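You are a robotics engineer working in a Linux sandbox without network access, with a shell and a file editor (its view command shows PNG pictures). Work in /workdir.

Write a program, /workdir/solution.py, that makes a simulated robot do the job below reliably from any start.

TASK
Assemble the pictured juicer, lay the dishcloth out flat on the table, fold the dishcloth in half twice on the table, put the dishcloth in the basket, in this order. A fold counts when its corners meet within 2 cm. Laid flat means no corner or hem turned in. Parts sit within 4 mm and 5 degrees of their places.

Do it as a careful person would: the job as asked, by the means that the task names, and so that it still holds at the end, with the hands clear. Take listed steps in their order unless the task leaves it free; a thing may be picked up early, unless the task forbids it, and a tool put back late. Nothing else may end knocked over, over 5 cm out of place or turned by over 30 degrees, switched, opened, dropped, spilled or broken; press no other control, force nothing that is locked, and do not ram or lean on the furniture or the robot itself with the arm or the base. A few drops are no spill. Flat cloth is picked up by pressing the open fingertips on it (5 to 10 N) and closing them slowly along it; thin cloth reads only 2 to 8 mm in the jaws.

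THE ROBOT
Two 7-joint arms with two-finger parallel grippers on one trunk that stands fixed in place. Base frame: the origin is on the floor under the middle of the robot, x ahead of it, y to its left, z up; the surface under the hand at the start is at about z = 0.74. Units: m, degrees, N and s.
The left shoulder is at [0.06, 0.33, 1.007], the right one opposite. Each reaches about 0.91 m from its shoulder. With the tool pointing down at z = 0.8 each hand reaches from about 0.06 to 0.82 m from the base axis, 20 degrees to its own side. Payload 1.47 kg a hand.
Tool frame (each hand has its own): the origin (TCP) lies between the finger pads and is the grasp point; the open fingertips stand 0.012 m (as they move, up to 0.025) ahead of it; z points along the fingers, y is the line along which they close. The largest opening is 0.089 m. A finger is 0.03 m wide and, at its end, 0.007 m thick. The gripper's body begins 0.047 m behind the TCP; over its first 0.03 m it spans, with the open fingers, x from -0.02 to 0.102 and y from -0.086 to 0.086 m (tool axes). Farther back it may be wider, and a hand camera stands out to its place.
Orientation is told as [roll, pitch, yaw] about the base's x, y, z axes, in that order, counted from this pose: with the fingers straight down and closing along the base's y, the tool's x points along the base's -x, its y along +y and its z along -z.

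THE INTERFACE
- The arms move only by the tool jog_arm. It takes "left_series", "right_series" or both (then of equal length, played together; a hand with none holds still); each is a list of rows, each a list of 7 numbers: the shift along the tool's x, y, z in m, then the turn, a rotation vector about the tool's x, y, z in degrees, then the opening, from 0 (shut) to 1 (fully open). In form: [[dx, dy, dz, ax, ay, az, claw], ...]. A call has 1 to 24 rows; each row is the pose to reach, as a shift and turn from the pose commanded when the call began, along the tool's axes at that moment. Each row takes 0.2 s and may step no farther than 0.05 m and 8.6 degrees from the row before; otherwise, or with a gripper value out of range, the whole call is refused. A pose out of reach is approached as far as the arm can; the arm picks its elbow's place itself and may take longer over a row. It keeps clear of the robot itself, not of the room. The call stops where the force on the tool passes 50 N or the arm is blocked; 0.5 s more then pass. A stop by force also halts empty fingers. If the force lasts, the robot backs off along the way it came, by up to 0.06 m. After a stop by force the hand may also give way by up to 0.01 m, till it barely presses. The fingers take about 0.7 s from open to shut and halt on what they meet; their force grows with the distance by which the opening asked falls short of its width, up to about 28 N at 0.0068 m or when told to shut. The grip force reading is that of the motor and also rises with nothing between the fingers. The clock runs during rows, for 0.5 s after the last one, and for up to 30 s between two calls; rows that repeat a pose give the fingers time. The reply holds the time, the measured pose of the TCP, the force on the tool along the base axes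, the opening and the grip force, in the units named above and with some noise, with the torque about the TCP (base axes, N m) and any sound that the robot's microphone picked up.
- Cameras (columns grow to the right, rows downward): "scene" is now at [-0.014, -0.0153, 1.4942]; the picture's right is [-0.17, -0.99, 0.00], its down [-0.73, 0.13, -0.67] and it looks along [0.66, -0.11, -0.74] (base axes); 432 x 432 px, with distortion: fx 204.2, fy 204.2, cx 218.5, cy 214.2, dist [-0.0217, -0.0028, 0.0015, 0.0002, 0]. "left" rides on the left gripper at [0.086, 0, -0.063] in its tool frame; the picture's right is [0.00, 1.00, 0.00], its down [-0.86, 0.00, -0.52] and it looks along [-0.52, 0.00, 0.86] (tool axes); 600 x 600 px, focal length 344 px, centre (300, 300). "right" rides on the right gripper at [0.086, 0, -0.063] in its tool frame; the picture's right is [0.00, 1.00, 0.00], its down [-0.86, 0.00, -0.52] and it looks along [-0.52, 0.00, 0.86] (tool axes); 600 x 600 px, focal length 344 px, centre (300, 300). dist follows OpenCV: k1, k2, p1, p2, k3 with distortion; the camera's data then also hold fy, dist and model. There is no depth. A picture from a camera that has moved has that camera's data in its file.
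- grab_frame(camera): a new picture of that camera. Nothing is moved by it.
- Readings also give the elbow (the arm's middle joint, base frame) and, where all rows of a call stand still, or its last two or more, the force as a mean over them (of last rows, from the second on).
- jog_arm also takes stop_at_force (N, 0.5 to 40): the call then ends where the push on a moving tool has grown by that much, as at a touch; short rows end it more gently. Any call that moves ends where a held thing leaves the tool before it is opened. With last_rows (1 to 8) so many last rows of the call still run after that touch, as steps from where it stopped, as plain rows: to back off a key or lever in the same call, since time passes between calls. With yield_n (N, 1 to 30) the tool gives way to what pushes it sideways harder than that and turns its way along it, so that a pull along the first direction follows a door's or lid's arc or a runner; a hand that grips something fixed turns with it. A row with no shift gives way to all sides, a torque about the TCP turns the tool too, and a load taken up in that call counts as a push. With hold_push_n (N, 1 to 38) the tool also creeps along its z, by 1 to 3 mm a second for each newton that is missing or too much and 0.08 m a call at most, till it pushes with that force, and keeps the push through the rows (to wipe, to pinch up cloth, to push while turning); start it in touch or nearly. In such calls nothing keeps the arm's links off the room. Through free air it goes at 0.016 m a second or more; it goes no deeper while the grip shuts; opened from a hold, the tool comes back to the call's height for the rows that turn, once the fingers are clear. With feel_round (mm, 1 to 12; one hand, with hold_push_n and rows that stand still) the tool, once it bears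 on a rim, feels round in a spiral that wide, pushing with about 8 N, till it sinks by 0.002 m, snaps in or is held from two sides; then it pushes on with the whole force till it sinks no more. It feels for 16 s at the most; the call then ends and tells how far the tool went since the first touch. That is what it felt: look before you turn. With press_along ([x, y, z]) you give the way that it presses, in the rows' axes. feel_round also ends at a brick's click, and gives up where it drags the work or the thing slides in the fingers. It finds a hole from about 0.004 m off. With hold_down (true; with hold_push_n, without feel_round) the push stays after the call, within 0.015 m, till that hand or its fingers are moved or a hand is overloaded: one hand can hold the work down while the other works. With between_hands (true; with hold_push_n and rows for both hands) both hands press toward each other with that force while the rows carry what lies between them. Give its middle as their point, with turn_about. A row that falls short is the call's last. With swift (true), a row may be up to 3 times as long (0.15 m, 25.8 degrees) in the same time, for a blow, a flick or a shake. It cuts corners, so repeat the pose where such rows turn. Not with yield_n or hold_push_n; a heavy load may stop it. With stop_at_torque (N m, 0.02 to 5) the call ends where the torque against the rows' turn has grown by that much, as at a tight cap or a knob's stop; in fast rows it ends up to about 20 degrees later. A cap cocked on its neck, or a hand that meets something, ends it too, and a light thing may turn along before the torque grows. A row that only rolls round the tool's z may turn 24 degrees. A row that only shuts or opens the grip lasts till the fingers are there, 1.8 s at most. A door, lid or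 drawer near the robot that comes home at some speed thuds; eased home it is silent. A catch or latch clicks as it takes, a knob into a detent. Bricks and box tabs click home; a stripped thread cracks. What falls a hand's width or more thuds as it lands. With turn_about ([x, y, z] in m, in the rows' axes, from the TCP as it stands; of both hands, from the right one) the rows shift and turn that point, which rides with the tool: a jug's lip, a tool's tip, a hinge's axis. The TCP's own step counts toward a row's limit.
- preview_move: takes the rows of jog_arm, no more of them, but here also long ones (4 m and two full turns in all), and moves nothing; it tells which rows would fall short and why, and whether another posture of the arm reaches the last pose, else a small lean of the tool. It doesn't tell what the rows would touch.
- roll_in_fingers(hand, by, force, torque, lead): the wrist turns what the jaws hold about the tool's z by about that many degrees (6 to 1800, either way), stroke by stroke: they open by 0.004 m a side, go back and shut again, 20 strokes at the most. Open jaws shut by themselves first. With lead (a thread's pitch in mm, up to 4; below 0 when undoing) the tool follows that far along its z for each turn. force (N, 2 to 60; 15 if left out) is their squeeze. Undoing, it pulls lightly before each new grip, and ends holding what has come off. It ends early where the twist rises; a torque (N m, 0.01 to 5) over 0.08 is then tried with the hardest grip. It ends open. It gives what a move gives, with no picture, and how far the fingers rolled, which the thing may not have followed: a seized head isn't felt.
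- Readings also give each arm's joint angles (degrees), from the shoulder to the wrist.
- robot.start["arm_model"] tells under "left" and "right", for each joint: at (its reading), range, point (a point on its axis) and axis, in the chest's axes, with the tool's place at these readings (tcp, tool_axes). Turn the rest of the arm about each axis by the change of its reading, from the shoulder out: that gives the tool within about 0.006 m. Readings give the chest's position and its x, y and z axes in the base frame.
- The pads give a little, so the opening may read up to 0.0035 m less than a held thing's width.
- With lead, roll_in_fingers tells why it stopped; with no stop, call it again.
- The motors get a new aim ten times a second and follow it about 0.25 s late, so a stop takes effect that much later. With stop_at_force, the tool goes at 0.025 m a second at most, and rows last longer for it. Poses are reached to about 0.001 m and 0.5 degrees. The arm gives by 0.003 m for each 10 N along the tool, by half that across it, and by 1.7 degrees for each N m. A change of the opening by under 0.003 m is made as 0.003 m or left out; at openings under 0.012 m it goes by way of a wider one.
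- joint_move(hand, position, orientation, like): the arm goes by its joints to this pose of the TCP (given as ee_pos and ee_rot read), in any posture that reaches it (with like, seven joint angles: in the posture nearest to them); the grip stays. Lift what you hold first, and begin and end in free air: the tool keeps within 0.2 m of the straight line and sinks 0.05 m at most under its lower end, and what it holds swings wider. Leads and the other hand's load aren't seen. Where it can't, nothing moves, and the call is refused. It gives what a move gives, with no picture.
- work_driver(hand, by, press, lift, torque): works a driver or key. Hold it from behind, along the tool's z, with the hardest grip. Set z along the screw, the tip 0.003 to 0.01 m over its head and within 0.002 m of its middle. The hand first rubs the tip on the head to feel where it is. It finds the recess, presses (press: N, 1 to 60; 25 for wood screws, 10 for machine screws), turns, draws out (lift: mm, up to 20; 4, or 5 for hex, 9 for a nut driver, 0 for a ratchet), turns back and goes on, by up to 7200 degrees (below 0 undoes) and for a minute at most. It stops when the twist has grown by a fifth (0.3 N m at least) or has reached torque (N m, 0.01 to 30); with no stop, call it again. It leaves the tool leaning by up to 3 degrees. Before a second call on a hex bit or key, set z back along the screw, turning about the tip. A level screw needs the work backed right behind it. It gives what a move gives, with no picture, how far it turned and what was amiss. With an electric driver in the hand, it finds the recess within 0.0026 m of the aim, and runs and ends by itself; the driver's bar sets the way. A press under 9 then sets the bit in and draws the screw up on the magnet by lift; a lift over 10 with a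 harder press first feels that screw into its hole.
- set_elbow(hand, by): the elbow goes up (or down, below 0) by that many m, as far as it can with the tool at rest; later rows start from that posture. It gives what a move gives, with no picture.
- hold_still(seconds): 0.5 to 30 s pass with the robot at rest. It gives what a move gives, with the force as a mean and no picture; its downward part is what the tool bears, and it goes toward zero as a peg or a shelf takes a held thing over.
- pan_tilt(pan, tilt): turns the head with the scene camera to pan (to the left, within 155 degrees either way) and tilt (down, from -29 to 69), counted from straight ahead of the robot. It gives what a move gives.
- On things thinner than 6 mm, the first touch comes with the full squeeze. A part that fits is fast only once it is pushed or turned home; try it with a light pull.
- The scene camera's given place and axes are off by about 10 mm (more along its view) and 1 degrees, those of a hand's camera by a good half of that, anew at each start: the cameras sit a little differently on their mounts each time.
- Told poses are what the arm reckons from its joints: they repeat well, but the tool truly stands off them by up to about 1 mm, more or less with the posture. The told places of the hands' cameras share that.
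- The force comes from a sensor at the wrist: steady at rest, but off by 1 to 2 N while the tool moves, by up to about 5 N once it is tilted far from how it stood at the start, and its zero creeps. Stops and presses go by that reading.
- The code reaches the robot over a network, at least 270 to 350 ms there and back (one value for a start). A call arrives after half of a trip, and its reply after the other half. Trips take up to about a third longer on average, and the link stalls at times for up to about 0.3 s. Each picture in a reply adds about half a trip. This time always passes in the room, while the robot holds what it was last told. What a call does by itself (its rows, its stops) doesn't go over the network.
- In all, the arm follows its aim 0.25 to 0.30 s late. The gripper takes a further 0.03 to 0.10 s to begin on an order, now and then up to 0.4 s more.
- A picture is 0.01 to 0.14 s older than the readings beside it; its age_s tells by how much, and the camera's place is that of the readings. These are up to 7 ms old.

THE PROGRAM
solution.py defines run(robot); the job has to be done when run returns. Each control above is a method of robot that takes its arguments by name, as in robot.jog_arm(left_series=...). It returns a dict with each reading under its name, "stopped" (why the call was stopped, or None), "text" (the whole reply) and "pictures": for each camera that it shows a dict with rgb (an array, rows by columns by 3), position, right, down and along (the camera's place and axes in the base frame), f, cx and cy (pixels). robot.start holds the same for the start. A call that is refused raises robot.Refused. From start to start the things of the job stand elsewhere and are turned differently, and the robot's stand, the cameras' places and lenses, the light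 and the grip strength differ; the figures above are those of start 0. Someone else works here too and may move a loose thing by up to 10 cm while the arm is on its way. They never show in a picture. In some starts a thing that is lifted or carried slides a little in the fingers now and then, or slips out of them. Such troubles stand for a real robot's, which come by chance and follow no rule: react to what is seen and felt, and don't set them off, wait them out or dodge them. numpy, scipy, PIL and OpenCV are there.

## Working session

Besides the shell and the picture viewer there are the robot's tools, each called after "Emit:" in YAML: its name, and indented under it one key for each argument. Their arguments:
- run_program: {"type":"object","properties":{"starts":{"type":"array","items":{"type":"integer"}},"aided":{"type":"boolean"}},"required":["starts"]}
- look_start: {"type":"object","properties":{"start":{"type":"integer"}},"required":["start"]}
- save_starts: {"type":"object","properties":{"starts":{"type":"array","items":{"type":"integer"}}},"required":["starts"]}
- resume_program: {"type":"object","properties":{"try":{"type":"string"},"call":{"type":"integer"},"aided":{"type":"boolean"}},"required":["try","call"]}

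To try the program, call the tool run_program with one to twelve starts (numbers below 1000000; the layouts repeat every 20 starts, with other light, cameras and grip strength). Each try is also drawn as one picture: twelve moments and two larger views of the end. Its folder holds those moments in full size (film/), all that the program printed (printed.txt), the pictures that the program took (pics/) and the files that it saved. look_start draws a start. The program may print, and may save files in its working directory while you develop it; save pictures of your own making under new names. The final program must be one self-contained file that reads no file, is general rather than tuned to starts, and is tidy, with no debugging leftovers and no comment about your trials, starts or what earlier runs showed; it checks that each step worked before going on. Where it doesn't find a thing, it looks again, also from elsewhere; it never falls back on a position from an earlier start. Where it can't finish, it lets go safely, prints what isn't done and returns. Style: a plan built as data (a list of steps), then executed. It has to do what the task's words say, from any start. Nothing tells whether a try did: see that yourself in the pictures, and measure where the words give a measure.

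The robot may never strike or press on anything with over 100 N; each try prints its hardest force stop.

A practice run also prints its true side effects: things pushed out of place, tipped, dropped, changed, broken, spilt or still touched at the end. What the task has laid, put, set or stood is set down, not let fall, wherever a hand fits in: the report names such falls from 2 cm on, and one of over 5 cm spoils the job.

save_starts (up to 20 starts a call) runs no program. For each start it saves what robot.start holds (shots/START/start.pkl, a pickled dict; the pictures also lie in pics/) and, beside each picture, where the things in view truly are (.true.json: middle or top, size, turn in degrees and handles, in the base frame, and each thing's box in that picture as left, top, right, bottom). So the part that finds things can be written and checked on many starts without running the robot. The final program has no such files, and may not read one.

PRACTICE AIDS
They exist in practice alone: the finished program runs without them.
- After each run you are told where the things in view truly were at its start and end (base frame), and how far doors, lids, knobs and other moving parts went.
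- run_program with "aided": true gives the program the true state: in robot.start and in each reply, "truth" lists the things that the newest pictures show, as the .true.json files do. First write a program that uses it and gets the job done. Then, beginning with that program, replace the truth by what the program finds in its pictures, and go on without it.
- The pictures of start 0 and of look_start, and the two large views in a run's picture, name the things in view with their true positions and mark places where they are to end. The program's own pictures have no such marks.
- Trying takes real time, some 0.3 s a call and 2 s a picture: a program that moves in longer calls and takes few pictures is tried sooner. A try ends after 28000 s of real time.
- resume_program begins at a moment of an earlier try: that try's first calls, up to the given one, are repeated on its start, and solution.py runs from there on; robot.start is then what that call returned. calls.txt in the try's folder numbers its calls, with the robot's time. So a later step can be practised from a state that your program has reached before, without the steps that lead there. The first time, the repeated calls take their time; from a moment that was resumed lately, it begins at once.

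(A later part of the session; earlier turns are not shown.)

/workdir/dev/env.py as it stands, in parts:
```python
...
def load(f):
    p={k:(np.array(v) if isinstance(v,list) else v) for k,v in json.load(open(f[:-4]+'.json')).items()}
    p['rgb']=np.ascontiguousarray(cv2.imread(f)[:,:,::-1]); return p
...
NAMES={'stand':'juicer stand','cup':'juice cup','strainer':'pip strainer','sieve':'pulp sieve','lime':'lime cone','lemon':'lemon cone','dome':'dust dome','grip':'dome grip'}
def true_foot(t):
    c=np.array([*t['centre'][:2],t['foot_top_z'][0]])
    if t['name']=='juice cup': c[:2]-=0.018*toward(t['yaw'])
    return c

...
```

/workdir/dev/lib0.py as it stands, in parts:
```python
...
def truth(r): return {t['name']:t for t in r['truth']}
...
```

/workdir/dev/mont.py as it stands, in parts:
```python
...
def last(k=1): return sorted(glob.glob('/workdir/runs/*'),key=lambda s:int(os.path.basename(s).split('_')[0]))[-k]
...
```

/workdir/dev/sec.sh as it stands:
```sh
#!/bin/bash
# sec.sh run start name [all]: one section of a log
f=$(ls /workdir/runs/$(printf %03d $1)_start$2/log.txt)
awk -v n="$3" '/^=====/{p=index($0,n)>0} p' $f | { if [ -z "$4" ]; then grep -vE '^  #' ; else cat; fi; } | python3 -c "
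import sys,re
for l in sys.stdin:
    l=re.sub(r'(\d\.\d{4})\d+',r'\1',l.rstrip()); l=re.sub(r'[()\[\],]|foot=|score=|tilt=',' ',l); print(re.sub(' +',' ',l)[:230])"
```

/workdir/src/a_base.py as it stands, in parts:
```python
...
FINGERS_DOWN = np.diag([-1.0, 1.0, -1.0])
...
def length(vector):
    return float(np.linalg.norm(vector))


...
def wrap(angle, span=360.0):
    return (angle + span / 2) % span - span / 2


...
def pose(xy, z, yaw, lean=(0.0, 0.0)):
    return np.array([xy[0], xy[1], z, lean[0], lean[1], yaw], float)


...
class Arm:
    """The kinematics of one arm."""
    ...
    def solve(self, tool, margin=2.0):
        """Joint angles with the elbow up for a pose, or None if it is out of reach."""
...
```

```bash
cd /workdir; for s in 29 31 21; do echo "#### $s"; dev/sec.sh 13 $s "" | cut -c1-190; done
```

```text
#### 29
===== cup
locate stand 0.293 0.1505 0.74 1.2913 0.0 0.0 0.294 0.15 0.74 0 10.0 
locate cup 0.4535 0.537 0.744 0.9683 0.0 0.0 0.4551 0.5374 0.744 0 5.0 
take 0.4539 0.5373 0.744 0.8360 0.0 0.0 0.4538 0.5369 0.744 0.6598 0.0 0.0 0.4551 0.5374 0.744 0 5.0 
held 0.4539 0.5373 0.744 0.8360 0.0 0.0 0.4541 0.5374 0.744 0 5.0 
inject -0.0011 0.0028 
touch 16.8 0.2924 0.1529 0.764 2 -85.0 0.294 0.15 0.74 0 10.0 
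felt 6.1 0.2937 0.151 0.756 0 -86.0 0.294 0.15 0.74 0 10.0 
RETRY 0.4542 0.5362 0.744 0 9.0 
locate stand 0.292 0.151 0.74 1.2683 0.0 0.0 0.294 0.151 0.74 0 10.0 
locate cup 0.4529 0.5363 0.744 0.9560 0.0 0.0 0.4542 0.5362 0.744 0 9.0 
take 0.4531 0.5368 0.744 0.8338 0.0 0.0 0.4528 0.5364 0.744 0.6739 0.0 0.0 0.4542 0.5362 0.744 0 9.0 
held 0.4531 0.5368 0.744 0.8338 0.0 0.0 0.4542 0.5362 0.744 0 9.0 
touch 6.0 0.2924 0.151 0.76 1 -88.0 0.293 0.151 0.74 0 10.0 
felt -0.5 0.2931 0.148 0.756 0 -87.0 0.294 0.147 0.74 0 0.0 
sits 0.2926 0.1487 0.756 0.9657 0.0 0.0 0.2931 0.148 0.756 0 -87.0 
 fit5 0.2929 0.149 0.7558 0.9693 0.2951 -0.3515 
===== strainer
locate strainer 0.2965 0.549 0.744 0.8225 0.0 0.0 0.297 0.548 0.744 0 -95.0 
take 0.2961 0.5487 0.744 0.6845 0.0 0.0 0.2956 0.5486 0.744 0.7216 0.0 0.0 0.297 0.548 0.744 0 -95.0 
held 0.2965 0.5483 0.744 0.6845 0.0 0.0 0.297 0.549 0.744 0 -95.0 
inject 0.0012 0.0027 
touch 6.8 0.294 0.151 0.816 7 132.0 0.2934 0.148 0.756 0 -88.0 
felt -0.4 0.294 0.149 0.819 0 132.0 0.2934 0.148 0.756 0 -88.0 
sits 0.2931 0.1496 0.819 0.6914 0.0 0.0 0.294 0.148 0.819 0 132.0 
 fit5 0.2931 0.1496 0.8188 0.6933 0.5028 -0.0987 
===== sieve
locate sieve 0.4975 0.2035 0.74 0.7744 0.0 0.0 0.498 0.203 0.74 0 -2.0 
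take 0.4969 0.2031 0.74 0.7916 0.0 0.0 0.4966 0.2031 0.74 0.8137 0.0 0.0 0.498 0.203 0.74 0 -2.0 
held 0.4969 0.2031 0.74 0.7916 0.0 0.0 0.498 0.202 0.74 1 -1.0 
inject -0.0029 0.0008 
RETRY 0.473 0.206 0.74 0 -9.0 
locate strainer 0.2936 0.1501 0.819 0.8960 0.0 0.0 0.294 0.148 0.819 0 132.0 
locate sieve 0.4899 0.2081 0.74 0.1454 0.0 0.0 0.473 0.206 0.74 0 -9.0 
 far 0.4719 0.2061 0.74 0.7889 0.0 0.0 
locate sieve 0.4724 0.2066 0.74 0.7460 0.0 0.0 0.473 0.206 0.74 0 -9.0 
take 0.4718 0.2059 0.74 0.7932 0.0 0.0 0.4717 0.2061 0.74 0.7713 0.0 0.0 0.473 0.206 0.74 0 -9.0 
held 0.4718 0.2059 0.74 0.7932 0.0 0.0 0.473 0.206 0.74 0 -10.0 
touch 0.0 0.294 0.149 0.823 0 -87.0 0.294 0.149 0.819 0 132.0 
sits 0.2929 0.1502 0.823 0.7141 0.0 0.0 0.294 0.149 0.823 0 -85.0 
 fit5 0.2928 0.1492 0.8215 0.7352 6.1648 -1.0804 
tab -87.0 -87.0
===== lime cone
locate lime cone 0.2845 0.3805 0.744 1.1618 0.0 0.0 0.286 0.381 0.744 0 -95.0 
Traceback most recent call last :
 File "solution.py" line 956 in run
 try: experiment SPY 
 ~~~~~~~~~~^^^^^
 File "solution.py" line 979 in experiment
 for f in FITTINGS: J.fit f 
 ~~~~~^^^
 File "solution.py" line 901 in fit
 taken = self.take fitting 
 File "solution.py" line 806 in take
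 tool _ = self.choose_grasp fitting above *self.views opening 
 ~~~~~~~~~~~~~~~~~^^^^^^^^^^^^^^^^^^^^^^^^^^^^^^^^^^^^^^^^
 File "solution.py" line 790 in choose_grasp
 raise Trouble f"the {part.name} is out of reach" 
<run_path>.Trouble: the lime cone is out of reach

wall 224 sim 251.3
#### 31
===== cup
locate stand 0.309 -0.0365 0.74 1.2847 0.0 0.0 0.308 -0.037 0.74 0 -59.0 
locate cup 0.4475 0.337 0.744 0.9678 0.0 0.0 0.4473 0.3366 0.744 0 11.0 
take 0.4475 0.3363 0.744 0.7811 0.0 0.0 0.448 0.3357 0.744 0.7072 0.0 0.0 0.4473 0.3366 0.744 0 11.0 
held 0.4475 0.3363 0.744 0.7811 0.0 0.0 0.4473 0.3366 0.744 0 11.0 
inject 0.002 -0.0022 
touch 10.3 0.3107 -0.038 0.766 0 -89.0 0.308 -0.037 0.74 0 -59.0 
felt -0.5 0.3087 -0.037 0.756 0 -89.0 0.308 -0.037 0.74 0 -59.0 
sits 0.3097 -0.0364 0.756 1.0211 0.0 0.0 0.309 -0.037 0.756 0 -90.0 
 fit5 0.3096 -0.0362 0.7567 1.0344 0.1953 0.1920 
===== strainer
locate strainer 0.289 0.3305 0.744 0.8384 0.0 0.0 0.289 0.33 0.744 0 -89.0 
Traceback most recent call last :
 File "solution.py" line 956 in run
 try: experiment SPY 
 ~~~~~~~~~~^^^^^
 File "solution.py" line 979 in experiment
 for f in FITTINGS: J.fit f 
 ~~~~~^^^
 File "solution.py" line 901 in fit
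 taken = self.take fitting 
 File "solution.py" line 806 in take
 tool _ = self.choose_grasp fitting above *self.views opening 
 ~~~~~~~~~~~~~~~~~^^^^^^^^^^^^^^^^^^^^^^^^^^^^^^^^^^^^^^^^
 File "solution.py" line 790 in choose_grasp
 raise Trouble f"the {part.name} is out of reach" 
<run_path>.Trouble: the strainer is out of reach

wall 75 sim 81.8
#### 21
===== cup
locate stand 0.46 0.149 0.74 1.3081 0.0 0.0 0.459 0.149 0.74 0 21.0 
locate cup 0.613 0.475 0.744 0.9629 0.0 0.0 0.6123 0.4756 0.744 0 11.0 
take 0.6132 0.4755 0.744 0.8041 0.0 0.0 0.613 0.4758 0.744 0.6263 0.0 0.0 0.6123 0.4756 0.744 0 11.0 
held 0.6132 0.4755 0.744 0.8041 0.0 0.0 0.6133 0.4766 0.744 0 11.0 
inject 0.0027 -0.0013 
touch 17.6 0.4625 0.1478 0.767 0 -82.0 0.459 0.149 0.74 0 21.0 
felt 5.7 0.4581 0.1509 0.754 5 -84.0 0.459 0.149 0.74 0 21.0 
RETRY 0.6121 0.4778 0.744 0 20.0 
locate stand 0.4598 0.1493 0.74 1.3183 0.0 0.0 0.459 0.149 0.74 0 21.0 
locate cup 0.6137 0.4775 0.744 0.9633 0.0 0.0 0.6121 0.4778 0.744 0 20.0 
take 0.6131 0.4775 0.744 0.8077 0.0 0.0 0.6133 0.4776 0.744 0.6315 0.0 0.0 0.6121 0.4778 0.744 0 20.0 
held 0.6131 0.4775 0.744 0.8077 0.0 0.0 0.613 0.4781 0.744 0 19.0 
touch 8.2 0.4597 0.15 0.763 1 -89.0 0.459 0.149 0.74 0 21.0 
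felt -0.4 0.4603 0.148 0.756 0 -91.0 0.46 0.149 0.74 0 8.0 
sits 0.4614 0.1477 0.756 0.9299 0.0 0.0 0.4603 0.148 0.756 0 -91.0 
 fit5 0.4613 0.148 0.7565 0.9347 0.3292 0.1072 
===== strainer
locate strainer 0.455 0.4705 0.744 0.9350 0.0 0.0 0.454 0.47 0.744 0 -89.0 
take 0.4552 0.47 0.744 0.7465 0.0 0.0 0.4553 0.4699 0.744 0.7316 0.0 0.0 0.454 0.47 0.744 0 -89.0 
held 0.4551 0.4701 0.744 0.7465 0.0 0.0 0.454 0.47 0.744 0 -89.0 
inject -0.003 0.0001 
touch 0.3 0.458 0.149 0.819 0 166.0 0.4584 0.15 0.756 0 -88.0 
sits 0.459 0.1483 0.819 0.6778 0.0 0.0 0.458 0.149 0.819 0 166.0 
 fit5 0.4591 0.1484 0.8195 0.6834 0.8634 -0.4323 
===== sieve
locate sieve 0.6525 0.134 0.74 0.7427 0.0 0.0 0.651 0.135 0.74 0 15.0 
take 0.6518 0.1343 0.74 0.7731 0.0 0.0 0.6514 0.1346 0.74 0.7807 0.0 0.0 0.651 0.135 0.74 0 15.0 
held 0.6518 0.1343 0.74 0.7731 0.0 0.0 0.651 0.134 0.74 0 14.0 
inject -0.0021 0.0022 
touch 0.8 0.457 0.15 0.823 1 89.0 0.458 0.149 0.819 0 166.0 
sits 0.4584 0.1512 0.823 0.6732 0.0 0.0 0.458 0.152 0.823 0 92.0 
 fit5 0.4583 0.1507 0.8219 0.6879 5.3349 -3.6199 
tab -86.5 -91.0
===== lime cone
locate lime cone 0.4625 0.302 0.744 1.1628 0.0 0.0 0.461 0.302 0.744 0 -89.0 
take 0.4624 0.3018 0.744 0.7866 0.0 0.0 0.4616 0.3011 0.744 0.6703 0.0 0.0 0.461 0.302 0.744 0 -89.0 
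held 0.462 0.302 0.744 0.7866 0.0 0.0 0.462 0.302 0.744 0 -89.0 
inject -0.0024 -0.0018 
touch 15.8 0.457 0.146 0.838 1 120.0 0.459 0.151 0.819 0 168.0 
felt 1.1 0.458 0.151 0.824 1 121.0 0.458 0.151 0.819 0 169.0 
press -1.8 True 0.461 0.149 0.823 1 121.0 
sits 0.4597 0.1501 0.823 0.8156 0.0 0.0 0.459 0.151 0.823 0 121.0 
 fit5 0.4596 0.1503 0.8179 0.8279 -0.1926 0.5072 
===== lemon cone
locate lemon cone 0.521 0.351 0.744 1.1814 0.0 0.0 0.52 0.352 0.744 0 -89.0 
take 0.5212 0.3514 0.744 0.8495 0.0 0.0 0.521 0.3514 0.744 0.6129 0.0 0.0 0.52 0.352 0.744 0 -89.0 
held 0.5209 0.3511 0.744 0.8495 0.0 0.0 0.52 0.352 0.744 0 -89.0 
inject -0.0029 -0.0008 
RETRY 0.522 0.352 0.744 0 -90.0 
locate lime cone 0.4592 0.1496 0.823 1.1470 0.0 0.0 0.459 0.151 0.823 0 121.0 
locate lemon cone 0.5227 0.3514 0.744 1.1911 0.0 0.0 0.522 0.352 0.744 0 -90.0 
take 0.5227 0.3514 0.744 0.8492 0.0 0.0 0.5211 0.3522 0.744 0.6537 0.0 0.0 0.522 0.352 0.744 0 -90.0 
held 0.5228 0.3515 0.744 0.8492 0.0 0.0 0.522 0.352 0.744 0 -90.0 
touch -0.1 0.46 0.149 0.823 0 44.0 0.46 0.149 0.823 0 121.0 
sits 0.4611 0.1482 0.823 0.8181 0.0 0.0 0.46 0.149 0.823 0 44.0 
 fit5 0.4611 0.1479 0.8198 0.8386 -0.7767 -0.1317 
===== dome
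locate dome 0.6395 0.334 0.744 0.7787 0.0 0.0 0.638 0.334 0.744 0 -89.0 
take 0.6388 0.3339 0.744 0.6041 0.0 0.0 0.6378 0.3338 0.744 0.5767 0.0 0.0 0.638 0.334 0.744 0 -89.0 
RETRY 0.618 0.424 0.744 0 -90.0 
locate lemon cone 0.4611 0.1482 0.823 1.1480 0.0 0.0 0.46 0.149 0.823 0 44.0 
locate dome 0.6383 0.3274 0.744 0.2792 0.0 0.0 0.618 0.424 0.744 0 -90.0 
 far 0.6193 0.4244 0.744 0.7917 0.0 0.0 
locate dome 0.6188 0.4239 0.744 0.7879 0.0 0.0 0.618 0.424 0.744 0 -90.0 
take 0.6189 0.4233 0.744 0.6705 0.0 0.0 0.6186 0.4234 0.744 0.5988 0.0 0.0 0.618 0.424 0.744 0 -90.0 
held 0.6189 0.4235 0.744 0.6705 0.0 0.0 0.618 0.423 0.744 0 -91.0 
inject 0.0029 0.0008 
touch 0.0 0.463 0.15 0.835 1 163.0 0.462 0.15 0.819 1 169.0 
sits 0.4625 0.1494 0.835 0.7179 0.0 0.0 0.462 0.15 0.835 0 163.0 
 fit5 0.4628 0.1497 0.8365 0.7311 0.3142 -0.3308 
RETRY 0.462 0.15 0.835 0 163.0 
locate lemon cone 0.4612 0.1479 0.823 0.4237 0.0 0.0 0.461 0.149 0.823 0 44.0 
 far 0.4302 0.2549 0.823 0.2801 0.0 0.0 
search stand 0.46 0.15 0.744 0.6775 0.0 0.0 0.46 0.149 0.74 0 8.0 
search grip 0.4255 0.3635 0.744 1.3112 0.0 0.0 0.425 0.365 0.744 0 -89.0 
search dome 0.7545 0.1265 0.744 0.3433 0.0 0.0 0.462 0.15 0.835 0 163.0 
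locate lemon cone 0.4612 0.1479 0.823 0.4326 0.0 0.0 0.461 0.149 0.823 0 44.0 
 far 0.4302 0.2549 0.823 0.2716 0.0 0.0 
search stand 0.46 0.15 0.744 0.6713 0.0 0.0 0.46 0.149 0.74 0 8.0 
search grip 0.4255 0.3635 0.744 1.3136 0.0 0.0 0.425 0.365 0.744 0 -89.0 
search dome 0.7525 0.1245 0.744 0.3468 0.0 0.0 0.462 0.15 0.835 0 163.0 
locate lemon cone 0.4612 0.1479 0.823 0.4529 0.0 0.0 0.461 0.149 0.823 0 44.0 
 far 0.4362 0.2529 0.823 0.2651 0.0 0.0 
search stand 0.46 0.15 0.744 0.6746 0.0 0.0 0.46 0.149 0.74 0 8.0 
search grip 0.4255 0.3635 0.744 1.3209 0.0 0.0 0.425 0.365 0.744 0 -89.0 
search dome 0.7545 0.1265 0.744 0.3346 0.0 0.0 0.462 0.15 0.835 0 163.0 
locate lemon cone 0.4612 0.1479 0.823 0.4368 0.0 0.0 0.461 0.149 0.823 0 44.0 
 far 0.4302 0.2529 0.823 0.2811 0.0 0.0 
search stand 0.46 0.15 0.744 0.6776 0.0 0.0 0.46 0.149 0.74 0 8.0 
search grip 0.4255 0.3635 0.744 1.3164 0.0 0.0 0.425 0.365 0.744 0 -89.0 
search dome 0.7525 0.1245 0.744 0.3344 0.0 0.0 0.462 0.15 0.835 0 163.0 
Traceback most recent call last :
 File "solution.py" line 956 in run
 try: experiment SPY 
 ~~~~~~~~~~^^^^^
 File "solution.py" line 979 in experiment
 for f in FITTINGS: J.fit f 
 ~~~~~^^^
 File "solution.py" line 900 in fit
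 self.locate self.stack -1 
 ~~~~~~~~~~~^^^^^^^^^^^^^^^^
 File "solution.py" line 733 in locate
 raise Trouble f"the {part.name} is not to be seen standing anywhere" 
<run_path>.Trouble: the lemon cone is not to be seen standing anywhere

wall 439 sim 474.4
```

```bash
cd /workdir && dev/sec.sh 13 29 "cup" all | cut -c1-200 | head -48; echo; dev/sec.sh 13 29 "sieve" all | cut -c1-200 | head -24; echo;  dev/sec.sh 13 21 "lemon" all | cut -c1-200 | head -24
```

```text
===== cup
 #14 33.6 jog_a 8 l 0.268 0.117 0.8591 0.0 31.1 -127.4 F 0.0 0.0 -0.2 w0.0888
 #15 pic left
locate stand 0.293 0.1505 0.74 1.2913 0.0 0.0 0.294 0.15 0.74 0 10.0 
 #16 38.2 jog_a 16 l 0.4184 0.5175 0.9105 0.0 31.0 -152.4 F -0.4 -0.4 -0.4 w0.0888
 #17 pic left
locate cup 0.4535 0.537 0.744 0.9683 0.0 0.0 0.4551 0.5374 0.744 0 5.0 
 #18 42.3 jog_a 13 l 0.4015 0.5329 0.9043 4.7 0.1 -85.6 F 0.1 -0.1 0.1 w0.0888
 #19 pic left
take 0.4539 0.5373 0.744 0.8360 0.0 0.0 0.4538 0.5369 0.744 0.6598 0.0 0.0 0.4551 0.5374 0.744 0 5.0 
 #20 44.5 jog_a 3 l 0.4011 0.534 0.8528 4.4 0.0 -86.3 F -0.3 0.1 0.2 w0.0278
 #21 46.7 jog_a 1 {'stop_at_force': 6} l 0.4007 0.5338 0.8193 4.4 0.0 -86.2 F -0.1 0.0 0.3 w0.0278
 #22 49.6 jog_a 6 l 0.401 0.5338 0.8196 4.6 0.0 -86.3 F -0.19 -0.09 0.67 w0.0056
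held 0.4539 0.5373 0.744 0.8360 0.0 0.0 0.4541 0.5374 0.744 0 5.0 
 #23 51.1 jog_a 3 l 0.4012 0.5341 0.8398 4.3 0.0 -86.3 F -0.1 0.0 -0.9 w0.0052
inject -0.0011 0.0028 
 #24 55.6 jog_a 18 l 0.2916 0.2064 0.859 4.3 0.0 179.8 F -0.3 -0.1 -0.4 w0.0052
 #25 56.9 jog_a 2 l 0.2911 0.2066 0.8584 4.7 0.0 179.9 F -0.23 -0.2 -0.63 w0.0052
 #26 58.9 jog_a 12 {'stop_at_force': 4} l 0.2926 0.2061 0.8484 5.1 0.2 -179.9 F 0.5 -1.1 -0.9 w0.0052 STOP stopped in row 6 left hand : force
touch 16.8 0.2924 0.1529 0.764 2 -85.0 0.294 0.15 0.74 0 10.0 
 #27 62.4 jog_a 4 {'hold_push_n': 9 'feel_round': 5} l 0.2949 0.2041 0.8378 4.9 -1.7 179.6 F 0.34 -0.53 4.55 w0.0052 STOP stopped in row 4 left hand : it sank and bears again or is held from two sides
 #28 63.4 jog_a 1 l 0.2949 0.2042 0.8405 4.8 -1.7 179.6 F -0.1 -0.5 -0.8 w0.0052
 #29 64.9 jog_a 6 {'stop_at_force': 4} l 0.2957 0.2041 0.8377 5.0 -1.7 179.6 F -0.1 -0.1 0.5 w0.0052 STOP stopped in row 3 left hand : force
felt 6.1 0.2937 0.151 0.756 0 -86.0 0.294 0.15 0.74 0 10.0 
 #30 69.6 jog_a 19 l 0.4031 0.5336 0.8501 3.1 -0.5 -86.5 F 0.3 0.0 -0.4 w0.0052
 #31 72.2 jog_a 13 {'stop_at_force': 4} l 0.4023 0.5333 0.8288 3.8 0.0 -86.6 F -0.4 -0.1 -0.2 w0.0052 STOP stopped in row 9 left hand : force
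 #32 73.9 jog_a 4 l 0.4024 0.5334 0.8289 3.8 0.0 -86.6 F -0.1 -0.22 0.34 w0.0133
 #33 75.0 jog_a 1 l 0.403 0.533 0.8644 3.9 0.0 -86.6 F 0.1 -0.5 0.3 w0.0133
RETRY 0.4542 0.5362 0.744 0 9.0 
 #34 79.5 jog_a 17 l 0.2671 0.117 0.8583 -0.3 31.5 -127.9 F -0.4 -0.3 -0.1 w0.0888
 #35 pic left
locate stand 0.292 0.151 0.74 1.2683 0.0 0.0 0.294 0.151 0.74 0 10.0 
 #36 84.1 jog_a 16 l 0.4175 0.5173 0.9111 -0.3 31.1 -152.4 F -0.5 -0.1 -0.1 w0.0888
 #37 pic left
locate cup 0.4529 0.5363 0.744 0.9560 0.0 0.0 0.4542 0.5362 0.744 0 9.0 
 #38 88.2 jog_a 13 l 0.4016 0.5293 0.904 4.4 0.6 -83.2 F -0.3 -0.1 0.0 w0.0888
 #39 pic left
take 0.4531 0.5368 0.744 0.8338 0.0 0.0 0.4528 0.5364 0.744 0.6739 0.0 0.0 0.4542 0.5362 0.744 0 9.0 
 #40 90.2 jog_a 3 l 0.4015 0.5295 0.8538 4.6 0.0 -83.3 F 0.0 -0.1 0.4 w0.0278
 #41 91.5 jog_a 2 l 0.4014 0.5305 0.8528 4.6 0.0 -83.3 F 0.0 -0.3 0.4 w0.0278
 #42 93.7 jog_a 1 {'stop_at_force': 6} l 0.4009 0.5314 0.8192 4.5 0.0 -83.3 F 0.1 -0.1 0.1 w0.0278
 #43 96.6 jog_a 6 l 0.4013 0.5312 0.8195 4.7 0.0 -83.4 F -0.27 -0.4 0.4 w0.0052
held 0.4531 0.5368 0.744 0.8338 0.0 0.0 0.4542 0.5362 0.744 0 9.0 
 #44 98.0 jog_a 3 l 0.4012 0.5301 0.839 4.5 0.0 -83.3 F -0.1 -0.2 -1.2 w0.0052
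 #45 103.2 jog_a 21 l 0.2915 0.2044 0.8572 4.4 0.0 179.8 F 0.3 0.1 -0.8 w0.0052
 #46 104.5 jog_a 2 l 0.2915 0.2045 0.8569 4.4 0.0 179.9 F 0.29 0.05 -0.85 w0.0052
 #47 105.8 jog_a 2 l 0.2929 0.2034 0.8574 4.4 0.0 179.9 F 0.4 0.0 -0.9 w0.0052
 #48 107.1 jog_a 2 l 0.293 0.2035 0.8592 4.4 0.0 179.9 F 0.1 -0.1 -0.9 w0.0052

===== sieve
 #78 182.0 jog_a 8 l 0.4569 0.2149 0.8565 1.8 31.7 165.2 F 0.0 -0.2 -0.4 w0.0888
 #79 pic left
locate sieve 0.4975 0.2035 0.74 0.7744 0.0 0.0 0.498 0.203 0.74 0 -2.0 
 #80 185.7 jog_a 11 l 0.4663 0.2046 0.8496 1.5 0.0 179.3 F 0.0 -0.3 0.4 w0.0888
 #81 pic left
take 0.4969 0.2031 0.74 0.7916 0.0 0.0 0.4966 0.2031 0.74 0.8137 0.0 0.0 0.498 0.203 0.74 0 -2.0 
 #82 187.8 jog_a 3 l 0.4663 0.2028 0.7987 1.5 0.0 179.3 F 0.1 -0.1 -0.3 w0.0255
 #83 189.1 jog_a 2 l 0.4663 0.2029 0.7998 1.5 0.0 179.3 F 0.2 -0.2 0.3 w0.0255
 #84 190.3 jog_a 2 l 0.4674 0.2039 0.7998 1.5 0.0 179.3 F 0.2 -0.2 0.3 w0.0255
 #85 192.3 jog_a 1 {'stop_at_force': 6} l 0.4669 0.2034 0.7723 1.5 0.0 179.3 F 0.0 -0.2 0.0 w0.0255
 #86 194.6 jog_a 6 l 0.4674 0.2031 0.7728 1.4 0.1 179.3 F 0.2 -0.15 0.92 w0.0041
held 0.4969 0.2031 0.74 0.7916 0.0 0.0 0.498 0.202 0.74 1 -1.0 
 #87 196.1 jog_a 3 l 0.4675 0.2035 0.793 1.5 0.0 179.3 F 0.0 -0.1 0.0 w0.0041
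inject -0.0029 0.0008 
 #88 197.5 jog_a 16 l 0.4663 0.2071 0.9114 1.6 0.3 179.3 F -0.3 0.1 -0.3 w0.0 STOP stopped in row 4 left hand : the held thing left the tool
 #89 199.0 jog_a 3 l 0.4657 0.2087 0.9916 1.6 0.4 179.3 F 0.0 0.0 0.0 w0.0
 #90 201.7 joint 0 l 0.2873 0.1809 0.9915 1.3 -0.2 92.9 F 0.2 -0.3 0.1 w0.0
 #91 203.1 jog_a 3 l 0.2876 0.1802 0.8925 1.5 -0.1 93.0 F -0.2 -0.1 0.2 w0.0
 #92 204.4 jog_a 2 l 0.2879 0.1803 0.8929 1.3 0.1 93.0 F -0.01 -0.03 0.45 w0.0
RETRY 0.473 0.206 0.74 0 -9.0 
 #93 209.1 jog_a 19 l 0.2528 0.1445 0.9368 -0.1 31.3 -173.0 F -0.3 -0.4 -0.1 w0.0884
 #94 pic left
locate strainer 0.2936 0.1501 0.819 0.8960 0.0 0.0 0.294 0.148 0.819 0 132.0 

===== lemon cone
 #112 254.7 jog_a 7 l 0.4795 0.3486 0.89 0.1 30.9 -177.2 F 0.5 -0.5 -0.2 w0.0884
 #113 pic left
locate lemon cone 0.521 0.351 0.744 1.1814 0.0 0.0 0.52 0.352 0.744 0 -89.0 
 #114 260.8 jog_a 23 l 0.5212 0.3508 0.8836 -0.2 0.2 -45.0 F 0.1 -0.2 -0.5 w0.0884
 #115 pic left
take 0.5212 0.3514 0.744 0.8495 0.0 0.0 0.521 0.3514 0.744 0.6129 0.0 0.0 0.52 0.352 0.744 0 -89.0 
 #116 262.8 jog_a 3 l 0.5204 0.351 0.8323 -0.1 0.1 -45.0 F 0.1 -0.4 -0.2 w0.0723
 #117 264.0 jog_a 2 l 0.5216 0.3509 0.8323 -0.1 0.1 -45.0 F -0.1 -0.4 -0.5 w0.0723
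 #118 267.3 jog_a 2 {'stop_at_force': 6} l 0.5213 0.3509 0.7703 -0.1 0.1 -45.0 F 0.1 -0.5 -0.3 w0.0723
 #119 270.2 jog_a 6 l 0.5211 0.3509 0.7703 -0.1 0.1 -45.0 F 0.11 -0.4 -0.15 w0.0564
held 0.5209 0.3511 0.744 0.8495 0.0 0.0 0.52 0.352 0.744 0 -89.0 
 #120 271.8 jog_a 3 l 0.5218 0.3514 0.7916 0.0 0.1 -44.9 F -0.2 -0.1 0.7 w0.0455 STOP stopped in row 3 left hand : the held thing left the tool
inject -0.0029 -0.0008 
 #121 273.4 jog_a 24 l 0.5217 0.351 0.8992 -0.1 0.3 -44.9 F 0.1 -0.1 -0.7 w0.0 STOP stopped in row 4 left hand : the held thing left the tool
 #122 275.2 jog_a 4 l 0.522 0.3505 1.0025 0.0 0.2 -44.8 F 0.5 -0.6 -0.6 w0.0
 #123 280.1 joint 0 l 0.4568 0.1499 1.0023 -0.3 0.1 89.0 F 0.1 -0.3 -0.5 w0.0
 #124 281.5 jog_a 3 l 0.4569 0.1496 0.8988 -0.2 0.1 89.1 F 0.4 -0.2 0.2 w0.0
 #125 282.7 jog_a 2 l 0.456 0.1498 0.8983 -0.3 0.1 89.1 F -0.04 -0.27 -0.44 w0.0
RETRY 0.522 0.352 0.744 0 -90.0 
 #126 286.5 jog_a 15 l 0.4221 0.1666 0.9488 0.0 31.0 155.8 F 0.2 -0.4 -0.7 w0.0884
 #127 pic left
locate lime cone 0.4592 0.1496 0.823 1.1470 0.0 0.0 0.459 0.151 0.823 0 121.0 
 #128 289.3 jog_a 7 l 0.4805 0.3501 0.8896 0.1 31.0 -177.4 F 0.3 -0.3 -0.4 w0.0884
```

```bash
cd /workdir && cat > dev/slides.py <<'E'
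exec(open('/workdir/dev/env.py').read())
for d in sys.argv[1:]:
    H=pickle.load(open(d+'/truth.pkl','rb')); last={}
    print('##',d)
    for n,tr,r in H:
        if 'left_ee_pos' not in r: continue
        ax=Rotation.from_euler('xyz',r['left_ee_rot'],degrees=True).as_matrix()@FINGERS_DOWN; p=np.array(r['left_ee_pos'])
        for t in tr:
            if t['name'] not in list(NAMES.values())[1:]: continue
            f=true_foot(t); rel=(f-p)@ax
            held=length(rel)<0.11 and r['left_grip_width']<0.06
            k=t['name']
            cur=(rel,wrap(t['yaw']-r['left_ee_rot'][2]),t['tilt'],r['left_grip_width'],f)
            if k in last and last[k] is not None and abs(last[k][3]-cur[3])<0.003+ (0.1 if cur[3]<last[k][3] else 0) and length(last[k][4]-f)>0.003 and (length(last[k][0]-rel)>0.003 or abs(wrap(last[k][1]-cur[1]))>3):
                print(n,k,'d_rel',np.round((rel-last[k][0])*1000,1),'dyaw',round(wrap(cur[1]-last[k][1])),'tilt',t['tilt'],'w',last[k][3],cur[3],'z',last[k][4][2],'->',f[2])
            last[k]=cur if held else None
E
python3 dev/slides.py runs/013_start* runs/011_start*
```

```text
## runs/013_start21
24 juice cup d_rel [-1.1 -0.9  6.3] dyaw 7 tilt 1 w 0.0057 0.0052 z 0.762 -> 0.776
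27 juice cup d_rel [-0.9 -2.8  5.4] dyaw 0 tilt 5 w 0.0052 0.0052 z 0.767 -> 0.753
30 juice cup d_rel [ 1.2  2.2 -3.4] dyaw 0 tilt 1 w 0.0052 0.0052 z 0.754 -> 0.774
108 pip strainer d_rel [  0.4   1.3 -11.4] dyaw 0 tilt 0 w 0.0 0.0 z 0.819 -> 0.819
108 pulp sieve d_rel [ -0.6   1.2 -11.4] dyaw 1 tilt 0 w 0.0 0.0 z 0.823 -> 0.823
108 lime cone d_rel [  0.4   1.2 -10.4] dyaw 0 tilt 1 w 0.0 0.0 z 0.824 -> 0.823
## runs/013_start29
23 juice cup d_rel [-1.2 -0.1  3.9] dyaw 3 tilt 1 w 0.0056 0.0052 z 0.744 -> 0.76
24 juice cup d_rel [ 0.4 -0.1  7.2] dyaw 0 tilt 2 w 0.0052 0.0052 z 0.76 -> 0.772
27 juice cup d_rel [ 1.2  0.5 -2.7] dyaw 0 tilt 0 w 0.0052 0.0052 z 0.764 -> 0.756
30 juice cup d_rel [-1.4  1.4  5.8] dyaw 0 tilt 3 w 0.0052 0.0052 z 0.756 -> 0.761
70 pip strainer d_rel [0.3 0.6 9.7] dyaw -1 tilt 7 w 0.01 0.01 z 0.846 -> 0.816
71 pip strainer d_rel [ -0.7  -0.8 -10.1] dyaw 0 tilt 0 w 0.01 0.01 z 0.816 -> 0.819
88 pulp sieve d_rel [-25.7  -3.  138.4] dyaw -8 tilt 0 w 0.0041 0.0 z 0.76 -> 0.74
## runs/013_start31
## runs/011_start20
46 juice cup d_rel [-0.2 -7.8 37.3] dyaw -1 tilt 11 w 0.0132 0.0132 z 0.756 -> 0.747
## runs/011_start21
46 juice cup d_rel [ 0.2 -3.6 37.8] dyaw -1 tilt 8 w 0.0135 0.0135 z 0.756 -> 0.748
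63 pip strainer d_rel [0.3 0.1 6.8] dyaw 0 tilt 7 w 0.0099 0.0099 z 0.843 -> 0.819
157 dust dome d_rel [ 0.1  1.8 -4.1] dyaw 0 tilt 3 w 0.0127 0.012 z 0.832 -> 0.856
162 dust dome d_rel [ 0.4  0.2 -3.5] dyaw 0 tilt 1 w 0.012 0.012 z 0.885 -> 0.845
183 dust dome d_rel [  2.2  -0.7 -12.6] dyaw 2 tilt 4 w 0.0289 0.0289 z 0.841 -> 0.835
## runs/011_start22
38 juice cup d_rel [-0.5 -3.8  0.8] dyaw 0 tilt 0 w 0.028 0.0055 z 0.744 -> 0.744
46 juice cup d_rel [ 0.1 -5.6 35.7] dyaw -1 tilt 9 w 0.014 0.0135 z 0.754 -> 0.749
63 pip strainer d_rel [-0.2  0.1 10.1] dyaw 0 tilt 9 w 0.01 0.01 z 0.843 -> 0.815
103 lime cone d_rel [4.1 0.2 9.6] dyaw 3 tilt 24 w 0.038 0.038 z 0.845 -> 0.83
107 lime cone d_rel [-0.1 -2.4 -7.4] dyaw 0 tilt 32 w 0.0 0.0 z 0.828 -> 0.827
## runs/011_start24
45 juice cup d_rel [ 0.5 -6.4 36.3] dyaw 1 tilt 9 w 0.0137 0.0137 z 0.754 -> 0.748
63 pip strainer d_rel [-0.6 -0.5  9.3] dyaw 1 tilt 9 w 0.0101 0.0101 z 0.842 -> 0.816
82 pip strainer d_rel [ 0.5 -0.3  4. ] dyaw 0 tilt 9 w 0.0101 0.0101 z 0.835 -> 0.813
123 lime cone d_rel [-2.2 -0.7  2.5] dyaw 0 tilt 8 w 0.0382 0.0382 z 0.843 -> 0.827
## runs/011_start26
38 juice cup d_rel [ 0.5 -3.5  0.3] dyaw 0 tilt 0 w 0.0276 0.0055 z 0.744 -> 0.744
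46 juice cup d_rel [ 0.4 -2.  34. ] dyaw 0 tilt 6 w 0.0141 0.0141 z 0.754 -> 0.75
63 pip strainer d_rel [-0.3  0.4  6.6] dyaw 0 tilt 5 w 0.0101 0.0101 z 0.843 -> 0.816
104 pulp sieve d_rel [ -0.1  -3.  -22.1] dyaw 0 tilt 3 w 0.0369 0.0369 z 0.822 -> 0.823
## runs/011_start28
37 juice cup d_rel [-0.4 -3.6 -0.5] dyaw 0 tilt 0 w 0.0277 0.0057 z 0.744 -> 0.744
45 juice cup d_rel [ 1.3 -8.2 40.4] dyaw 0 tilt 10 w 0.0137 0.0137 z 0.756 -> 0.747
58 juice cup d_rel [ -0.4   2.5 -19.2] dyaw -1 tilt 2 w 0.0274 0.0053 z 0.747 -> 0.766
66 juice cup d_rel [ 2.2 -8.8 42. ] dyaw 2 tilt 11 w 0.0137 0.0137 z 0.753 -> 0.745
## runs/011_start29
53 juice cup d_rel [-0.6 -3.8  0.3] dyaw 0 tilt 0 w 0.0278 0.0056 z 0.744 -> 0.744
## runs/011_start31
46 juice cup d_rel [ 2.2 -7.4 39.8] dyaw 0 tilt 11 w 0.0135 0.0135 z 0.757 -> 0.747
59 juice cup d_rel [ -0.2   1.7 -20.1] dyaw 1 tilt 2 w 0.0273 0.0057 z 0.747 -> 0.767
67 juice cup d_rel [ 2.8 -8.8 45.2] dyaw 1 tilt 12 w 0.014 0.014 z 0.755 -> 0.745
## runs/011_start34
46 juice cup d_rel [ 1.7 -9.3 40.4] dyaw 0 tilt 11 w 0.0137 0.0137 z 0.758 -> 0.746
59 juice cup d_rel [  0.8   1.3 -21.2] dyaw 1 tilt 2 w 0.0273 0.0057 z 0.746 -> 0.767
67 juice cup d_rel [ 2.6 -7.5 47.2] dyaw 2 tilt 11 w 0.0137 0.0137 z 0.755 -> 0.745
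84 pip strainer d_rel [-0.2 -0.2  8.7] dyaw 0 tilt 6 w 0.0101 0.0101 z 0.843 -> 0.821
## runs/011_start36
39 juice cup d_rel [ 1.1 -0.   3.3] dyaw 2 tilt 2 w 0.0057 0.0051 z 0.761 -> 0.847
46 juice cup d_rel [-1. -7. 34.] dyaw -1 tilt 9 w 0.0141 0.0141 z 0.755 -> 0.749
63 pip strainer d_rel [-0.7  0.8 10.1] dyaw 1 tilt 9 w 0.0099 0.0099 z 0.843 -> 0.816
102 lime cone d_rel [-2.4 -0.3  2.3] dyaw 0 tilt 9 w 0.0381 0.0381 z 0.842 -> 0.827
```

```bash
cd /workdir && cat > dev/t_reach.py <<'E'
exec(open('/workdir/dev/env.py').read())
st=pickle.load(open('/workdir/shots/11/start.pkl','rb'))
A=Arm(st,'left'); print(A.low,A.high,A.points[0])
for r in (0.19,0.2,0.21,0.22,0.23,0.24,0.26):
  for z in (0.775,0.85,0.92,0.98,1.05,1.12):
    out=[]
    for lean in (0,10,20):
        t=pose(A.points[0,:2]+[r,0],z,180,(-lean,0)); a=A.solve(t,0.5)
        out.append(None if a is None else a[[1,3,5]].round().tolist())
    print(r,z,out)
E
python3 dev/t_reach.py; python3 - <<'E'
import json,glob,numpy as np
for s in range(20):
    T={}
    for f in glob.glob(f'/workdir/shots/{s}/pics/*.true.json'):
        j=json.load(open(f))
        for t in (j if isinstance(j,list) else j.get('things',j.get('truth'))): T[t['name']]=t
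    print(s,[(k[:5],round(float(np.hypot(t['centre'][0]-0.06,t['centre'][1]-0.33)),3)) for k,t in T.items() if 'centre' in t and np.hypot(t['centre'][0]-0.06,t['centre'][1]-0.33)<0.29])
E
```

```text
[-175. -116. -175.   -3. -175.  -95. -175.] [175. 118. 175. 181. 175. 178. 175.] [0.0598 0.3299 1.007 ]
0.19 0.775 [None, [-24.0, 176.0, 38.0], [-14.0, 167.0, 47.0]]
0.19 0.85 [[-57.0, 179.0, 59.0], [-42.0, 171.0, 61.0], [-29.0, 163.0, 66.0]]
0.19 0.92 [[-63.0, 169.0, 74.0], [-49.0, 162.0, 77.0], [-37.0, 155.0, 82.0]]
0.19 0.98 [[-62.0, 159.0, 83.0], [-51.0, 153.0, 88.0], [-40.0, 147.0, 93.0]]
0.19 1.05 [[-59.0, 146.0, 93.0], [-49.0, 141.0, 98.0], [-39.0, 135.0, 104.0]]
0.19 1.12 [[-54.0, 132.0, 102.0], [-45.0, 127.0, 108.0], [-37.0, 122.0, 115.0]]
0.2 0.775 [None, [-22.0, 174.0, 38.0], [-12.0, 165.0, 47.0]]
0.2 0.85 [[-53.0, 177.0, 56.0], [-39.0, 169.0, 60.0], [-27.0, 161.0, 66.0]]
0.2 0.92 [[-59.0, 168.0, 72.0], [-46.0, 161.0, 76.0], [-35.0, 154.0, 81.0]]
0.2 0.98 [[-60.0, 158.0, 82.0], [-48.0, 152.0, 86.0], [-37.0, 146.0, 92.0]]
0.2 1.05 [[-57.0, 145.0, 91.0], [-47.0, 140.0, 97.0], [-37.0, 134.0, 103.0]]
0.2 1.12 [[-52.0, 132.0, 100.0], [-43.0, 126.0, 107.0], [-35.0, 121.0, 114.0]]
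0.21 0.775 [None, [-19.0, 172.0, 37.0], [-10.0, 163.0, 47.0]]
0.21 0.85 [[-49.0, 176.0, 53.0], [-36.0, 167.0, 59.0], [-25.0, 160.0, 65.0]]
0.21 0.92 [[-56.0, 167.0, 70.0], [-44.0, 159.0, 74.0], [-32.0, 152.0, 80.0]]
0.21 0.98 [[-57.0, 157.0, 80.0], [-46.0, 151.0, 85.0], [-35.0, 144.0, 91.0]]
0.21 1.05 [[-55.0, 145.0, 90.0], [-45.0, 139.0, 96.0], [-35.0, 133.0, 102.0]]
0.21 1.12 [[-50.0, 131.0, 99.0], [-41.0, 125.0, 106.0], [-33.0, 120.0, 113.0]]
0.22 0.775 [[-25.0, 179.0, 26.0], [-17.0, 170.0, 37.0], [-8.0, 162.0, 47.0]]
0.22 0.85 [[-45.0, 174.0, 51.0], [-33.0, 166.0, 57.0], [-22.0, 158.0, 64.0]]
0.22 0.92 [[-53.0, 165.0, 68.0], [-41.0, 158.0, 73.0], [-30.0, 151.0, 79.0]]
0.22 0.98 [[-54.0, 156.0, 78.0], [-43.0, 149.0, 84.0], [-33.0, 143.0, 90.0]]
0.22 1.05 [[-52.0, 144.0, 89.0], [-43.0, 137.0, 95.0], [-33.0, 132.0, 102.0]]
0.22 1.12 [[-48.0, 130.0, 98.0], [-39.0, 124.0, 105.0], [-31.0, 118.0, 113.0]]
0.23 0.775 [[-22.0, 177.0, 25.0], [-15.0, 168.0, 36.0], [-6.0, 160.0, 47.0]]
0.23 0.85 [[-42.0, 172.0, 50.0], [-30.0, 164.0, 56.0], [-20.0, 156.0, 64.0]]
0.23 0.92 [[-50.0, 164.0, 66.0], [-38.0, 156.0, 72.0], [-28.0, 149.0, 78.0]]
0.23 0.98 [[-52.0, 155.0, 77.0], [-41.0, 148.0, 83.0], [-31.0, 141.0, 89.0]]
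0.23 1.05 [[-50.0, 143.0, 87.0], [-41.0, 136.0, 94.0], [-31.0, 130.0, 101.0]]
0.23 1.12 [[-46.0, 129.0, 97.0], [-38.0, 123.0, 105.0], [-29.0, 117.0, 112.0]]
0.24 0.775 [[-20.0, 175.0, 25.0], [-13.0, 166.0, 36.0], [-5.0, 158.0, 47.0]]
0.24 0.85 [[-39.0, 171.0, 48.0], [-28.0, 162.0, 56.0], [-18.0, 154.0, 64.0]]
0.24 0.92 [[-47.0, 163.0, 64.0], [-36.0, 155.0, 71.0], [-25.0, 147.0, 78.0]]
0.24 0.98 [[-49.0, 154.0, 75.0], [-39.0, 147.0, 82.0], [-29.0, 140.0, 89.0]]
0.24 1.05 [[-48.0, 142.0, 86.0], [-38.0, 135.0, 93.0], [-29.0, 129.0, 100.0]]
0.24 1.12 [[-45.0, 128.0, 96.0], [-36.0, 122.0, 104.0], [-27.0, 116.0, 111.0]]
0.26 0.775 [[-15.0, 171.0, 24.0], [-9.0, 163.0, 36.0], [-1.0, 154.0, 47.0]]
0.26 0.85 [[-33.0, 167.0, 45.0], [-23.0, 159.0, 54.0], [-14.0, 150.0, 63.0]]
0.26 0.92 [[-41.0, 160.0, 62.0], [-31.0, 152.0, 69.0], [-21.0, 144.0, 77.0]]
0.26 0.98 [[-44.0, 151.0, 73.0], [-34.0, 144.0, 80.0], [-24.0, 137.0, 88.0]]
0.26 1.05 [[-44.0, 140.0, 84.0], [-34.0, 133.0, 92.0], [-25.0, 126.0, 99.0]]
0.26 1.12 [[-41.0, 126.0, 94.0], [-32.0, 119.0, 103.0], [-23.0, 113.0, 111.0]]
0 [('pip s', 0.247), ('dome ', 0.239)]
1 []
2 []
3 []
4 [('dome ', 0.269)]
5 [('pip s', 0.245), ('lime ', 0.276), ('dome ', 0.222)]
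6 []
7 [('pip s', 0.225), ('dome ', 0.239)]
8 [('pip s', 0.253), ('lime ', 0.248), ('dome ', 0.202)]
9 [('lime ', 0.232), ('dome ', 0.229)]
10 [('pip s', 0.283), ('lime ', 0.239), ('dome ', 0.21)]
11 [('pip s', 0.229), ('lime ', 0.29), ('dome ', 0.226)]
12 [('pip s', 0.287), ('dome ', 0.278)]
13 [('lime ', 0.284), ('dome ', 0.267)]
14 []
15 []
16 []
17 [('lime ', 0.273), ('dome ', 0.247)]
18 [('pip s', 0.237), ('lime ', 0.285), ('dome ', 0.224)]
19 [('dome ', 0.265)]
```

```bash
cd /workdir && ls runs/013_start21 runs/011_start21; sed -n 18,32p runs/013_start21/calls.txt | cut -c1-250; echo; dev/sec.sh 11 21 "cup" all | cut -c1-200 | sed -n 18,40p; echo; dev/sec.sh 13 21 "cup" all | cut -c1-200 | sed -n 10,24p;  dev/sec.sh 13 21 "lemon" all | cut -c1-200 | sed -n 30,46p
```

```text
runs/011_start21:
calls.txt
cameras.pkl
film
film.png
log.txt
pics
printed.txt
solution.py
truth.pkl

runs/013_start21:
calls.txt
cameras.pkl
film
film.png
log.txt
pics
printed.txt
solution.py
truth.pkl
18 43.2 s jog_arm
19 43.5 s grab_frame
20 45.1 s jog_arm
21 47.2 s jog_arm
22 50.0 s jog_arm
23 51.5 s jog_arm
24 56.3 s jog_arm
25 57.5 s jog_arm
26 59.3 s jog_arm
27 63.1 s jog_arm
28 64.1 s jog_arm
29 65.5 s jog_arm
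30 70.6 s jog_arm
31 73.9 s jog_arm
32 75.5 s jog_arm

 #29 66.6 jog_a 13 l 0.4171 0.1592 0.8592 0.1 30.9 168.0 F 0.3 0.0 -0.3 w0.0889
 #30 pic left
locate stand 0.459 0.1495 0.74 1.2326 0.0 0.0 0.459 0.149 0.74 0 21.0 
 #31 70.4 jog_a 11 l 0.5719 0.4711 0.9111 -0.1 31.1 -172.7 F 0.5 0.1 -0.5 w0.0889
 #32 pic left
locate cup 0.612 0.4755 0.744 0.9482 0.0 0.0 0.6123 0.4756 0.744 0 11.0 
 #33 74.8 jog_a 15 l 0.558 0.4648 0.9041 4.4 -0.1 -78.9 F 0.3 -0.1 -0.5 w0.0889
 #34 pic left
take 0.6131 0.4747 0.7428 0.6581 0.0 0.0 0.6135 0.4743 0.7428 0.6122 0.0 0.0 0.6123 0.4756 0.744 0 11.0 
 #35 76.9 jog_a 3 l 0.5578 0.4645 0.8528 4.6 -0.2 -79.0 F 0.1 0.1 -0.4 w0.0276
 #36 79.1 jog_a 1 {'stop_at_force': 6} l 0.5586 0.4642 0.8191 4.6 -0.2 -79.0 F 0.4 -0.1 -0.2 w0.0276
 #37 pic left
around 0.6131 0.475 0.744 0.3354 0.0 0.0 0.6123 0.4756 0.744 0 11.0 
 #38 82.4 jog_a 6 l 0.5588 0.4643 0.8193 4.8 -0.2 -79.0 F 0.41 0.03 -0.14 w0.0057
held 0.6129 0.4749 0.744 0.6150 0.0 0.0 0.6103 0.4749 0.744 0 10.0 
 #39 83.9 jog_a 3 l 0.5584 0.4644 0.839 4.5 -0.2 -79.0 F 0.3 0.1 -1.7 w0.0057
 #40 88.5 jog_a 19 l 0.4586 0.2034 0.8554 4.8 -0.4 179.9 F 0.4 0.0 -1.2 w0.0057
 #41 89.7 jog_a 2 l 0.4588 0.2038 0.8554 4.8 -0.4 180.0 F 0.37 0.02 -1.29 w0.0057
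 #42 pic left
 #43 pic right
over 0.4586 0.1487 0.7801 0.6150 -1.0873e-13 0.1999 0.4583 0.151 0.778 1 -91.0 
 fit5 0.4579 0.1514 0.7784 0.6100 0.6642 0.1336 
 fit3 0.4576 0.1506 0.7782 0.5833 -1.0873e-13 0.1999 

take 0.6132 0.4755 0.744 0.8041 0.0 0.0 0.613 0.4758 0.744 0.6263 0.0 0.0 0.6123 0.4756 0.744 0 11.0 
 #20 45.1 jog_a 3 l 0.5612 0.4667 0.8531 4.7 -0.3 -79.9 F 0.3 0.0 -0.2 w0.0276
 #21 47.2 jog_a 1 {'stop_at_force': 6} l 0.5615 0.4671 0.8194 4.7 -0.3 -79.9 F 0.2 0.1 0.0 w0.0276
 #22 50.0 jog_a 6 l 0.5613 0.4671 0.8196 4.8 -0.2 -79.8 F 0.31 0.08 -0.04 w0.0057
held 0.6132 0.4755 0.744 0.8041 0.0 0.0 0.6133 0.4766 0.744 0 11.0 
 #23 51.5 jog_a 3 l 0.561 0.4664 0.8386 4.5 -0.3 -79.9 F 0.1 0.1 -1.5 w0.0057
inject 0.0027 -0.0013 
 #24 56.3 jog_a 20 l 0.4625 0.1993 0.8585 5.0 -0.3 -179.9 F 0.2 0.1 -1.5 w0.0052
 #25 57.5 jog_a 2 l 0.4627 0.1996 0.8584 4.9 -0.3 -179.9 F 0.17 0.02 -1.61 w0.0052
 #26 59.3 jog_a 12 {'stop_at_force': 4} l 0.463 0.2003 0.8492 4.9 -0.3 -179.9 F 0.1 0.1 -1.2 w0.0052 STOP stopped in row 5 left hand : force
touch 17.6 0.4625 0.1478 0.767 0 -82.0 0.459 0.149 0.74 0 21.0 
 #27 63.1 jog_a 4 {'hold_push_n': 9 'feel_round': 5} l 0.4582 0.2061 0.8371 8.9 1.7 178.5 F -2.28 3.51 4.85 w0.0052 STOP stopped in row 4 left hand : it sank and bears again or is held from two sides 
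 #28 64.1 jog_a 1 l 0.4578 0.2067 0.8399 8.8 1.7 178.6 F 0.1 -0.1 -1.3 w0.0052
 #29 65.5 jog_a 6 {'stop_at_force': 4} l 0.4581 0.2069 0.8373 8.7 1.7 178.5 F -0.1 0.3 0.5 w0.0052 STOP stopped in row 3 left hand : force
felt 5.7 0.4581 0.1509 0.754 5 -84.0 0.459 0.149 0.74 0 21.0 
 #132 297.3 jog_a 3 l 0.5227 0.3514 0.8317 0.0 0.0 -45.1 F 0.0 -0.5 -0.5 w0.072
 #133 300.5 jog_a 2 {'stop_at_force': 6} l 0.5228 0.3517 0.7703 0.0 0.0 -45.1 F 0.2 -0.3 -0.4 w0.072
 #134 303.4 jog_a 6 l 0.5228 0.3515 0.7707 0.0 0.0 -45.1 F 0.12 -0.4 -0.33 w0.0559
held 0.5228 0.3515 0.744 0.8492 0.0 0.0 0.522 0.352 0.744 0 -90.0 
 #135 304.8 jog_a 3 l 0.5223 0.3509 0.7903 0.0 0.0 -45.1 F 0.1 -0.3 -1.0 w0.0559
 #136 310.4 jog_a 24 l 0.4874 0.2107 0.9219 0.0 0.1 161.8 F 0.1 -0.2 -0.7 w0.0559
 #137 313.2 jog_a 10 l 0.4593 0.1494 0.8992 -0.1 0.0 89.1 F 0.2 -0.3 -1.0 w0.0559
 #138 314.4 jog_a 2 l 0.4591 0.1499 0.899 0.0 0.0 89.2 F -0.01 -0.58 -0.42 w0.0559
 #139 319.1 jog_a 20 {'stop_at_force': 4} l 0.46 0.1497 0.8496 -0.1 0.0 89.2 F 0.1 -0.5 -0.2 w0.0559 STOP stopped in row 19 left hand : force
touch -0.1 0.46 0.149 0.823 0 44.0 0.46 0.149 0.823 0 121.0 
 #140 320.9 jog_a 4 l 0.4601 0.1496 0.8496 -0.1 0.0 89.2 F -0.04 -0.39 -0.22 w0.0663
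 #141 322.2 jog_a 2 l 0.4589 0.1495 0.9213 -0.1 0.0 89.2 F 0.3 -0.1 -0.8 w0.0663
 #142 326.0 jog_a 15 l 0.4219 0.1671 0.9686 0.2 31.2 155.9 F 0.4 -0.5 -0.5 w0.0871
 #143 pic left
sits 0.4611 0.1482 0.823 0.8181 0.0 0.0 0.46 0.149 0.823 0 44.0 
 fit5 0.4611 0.1479 0.8198 0.8386 -0.7767 -0.1317 
```

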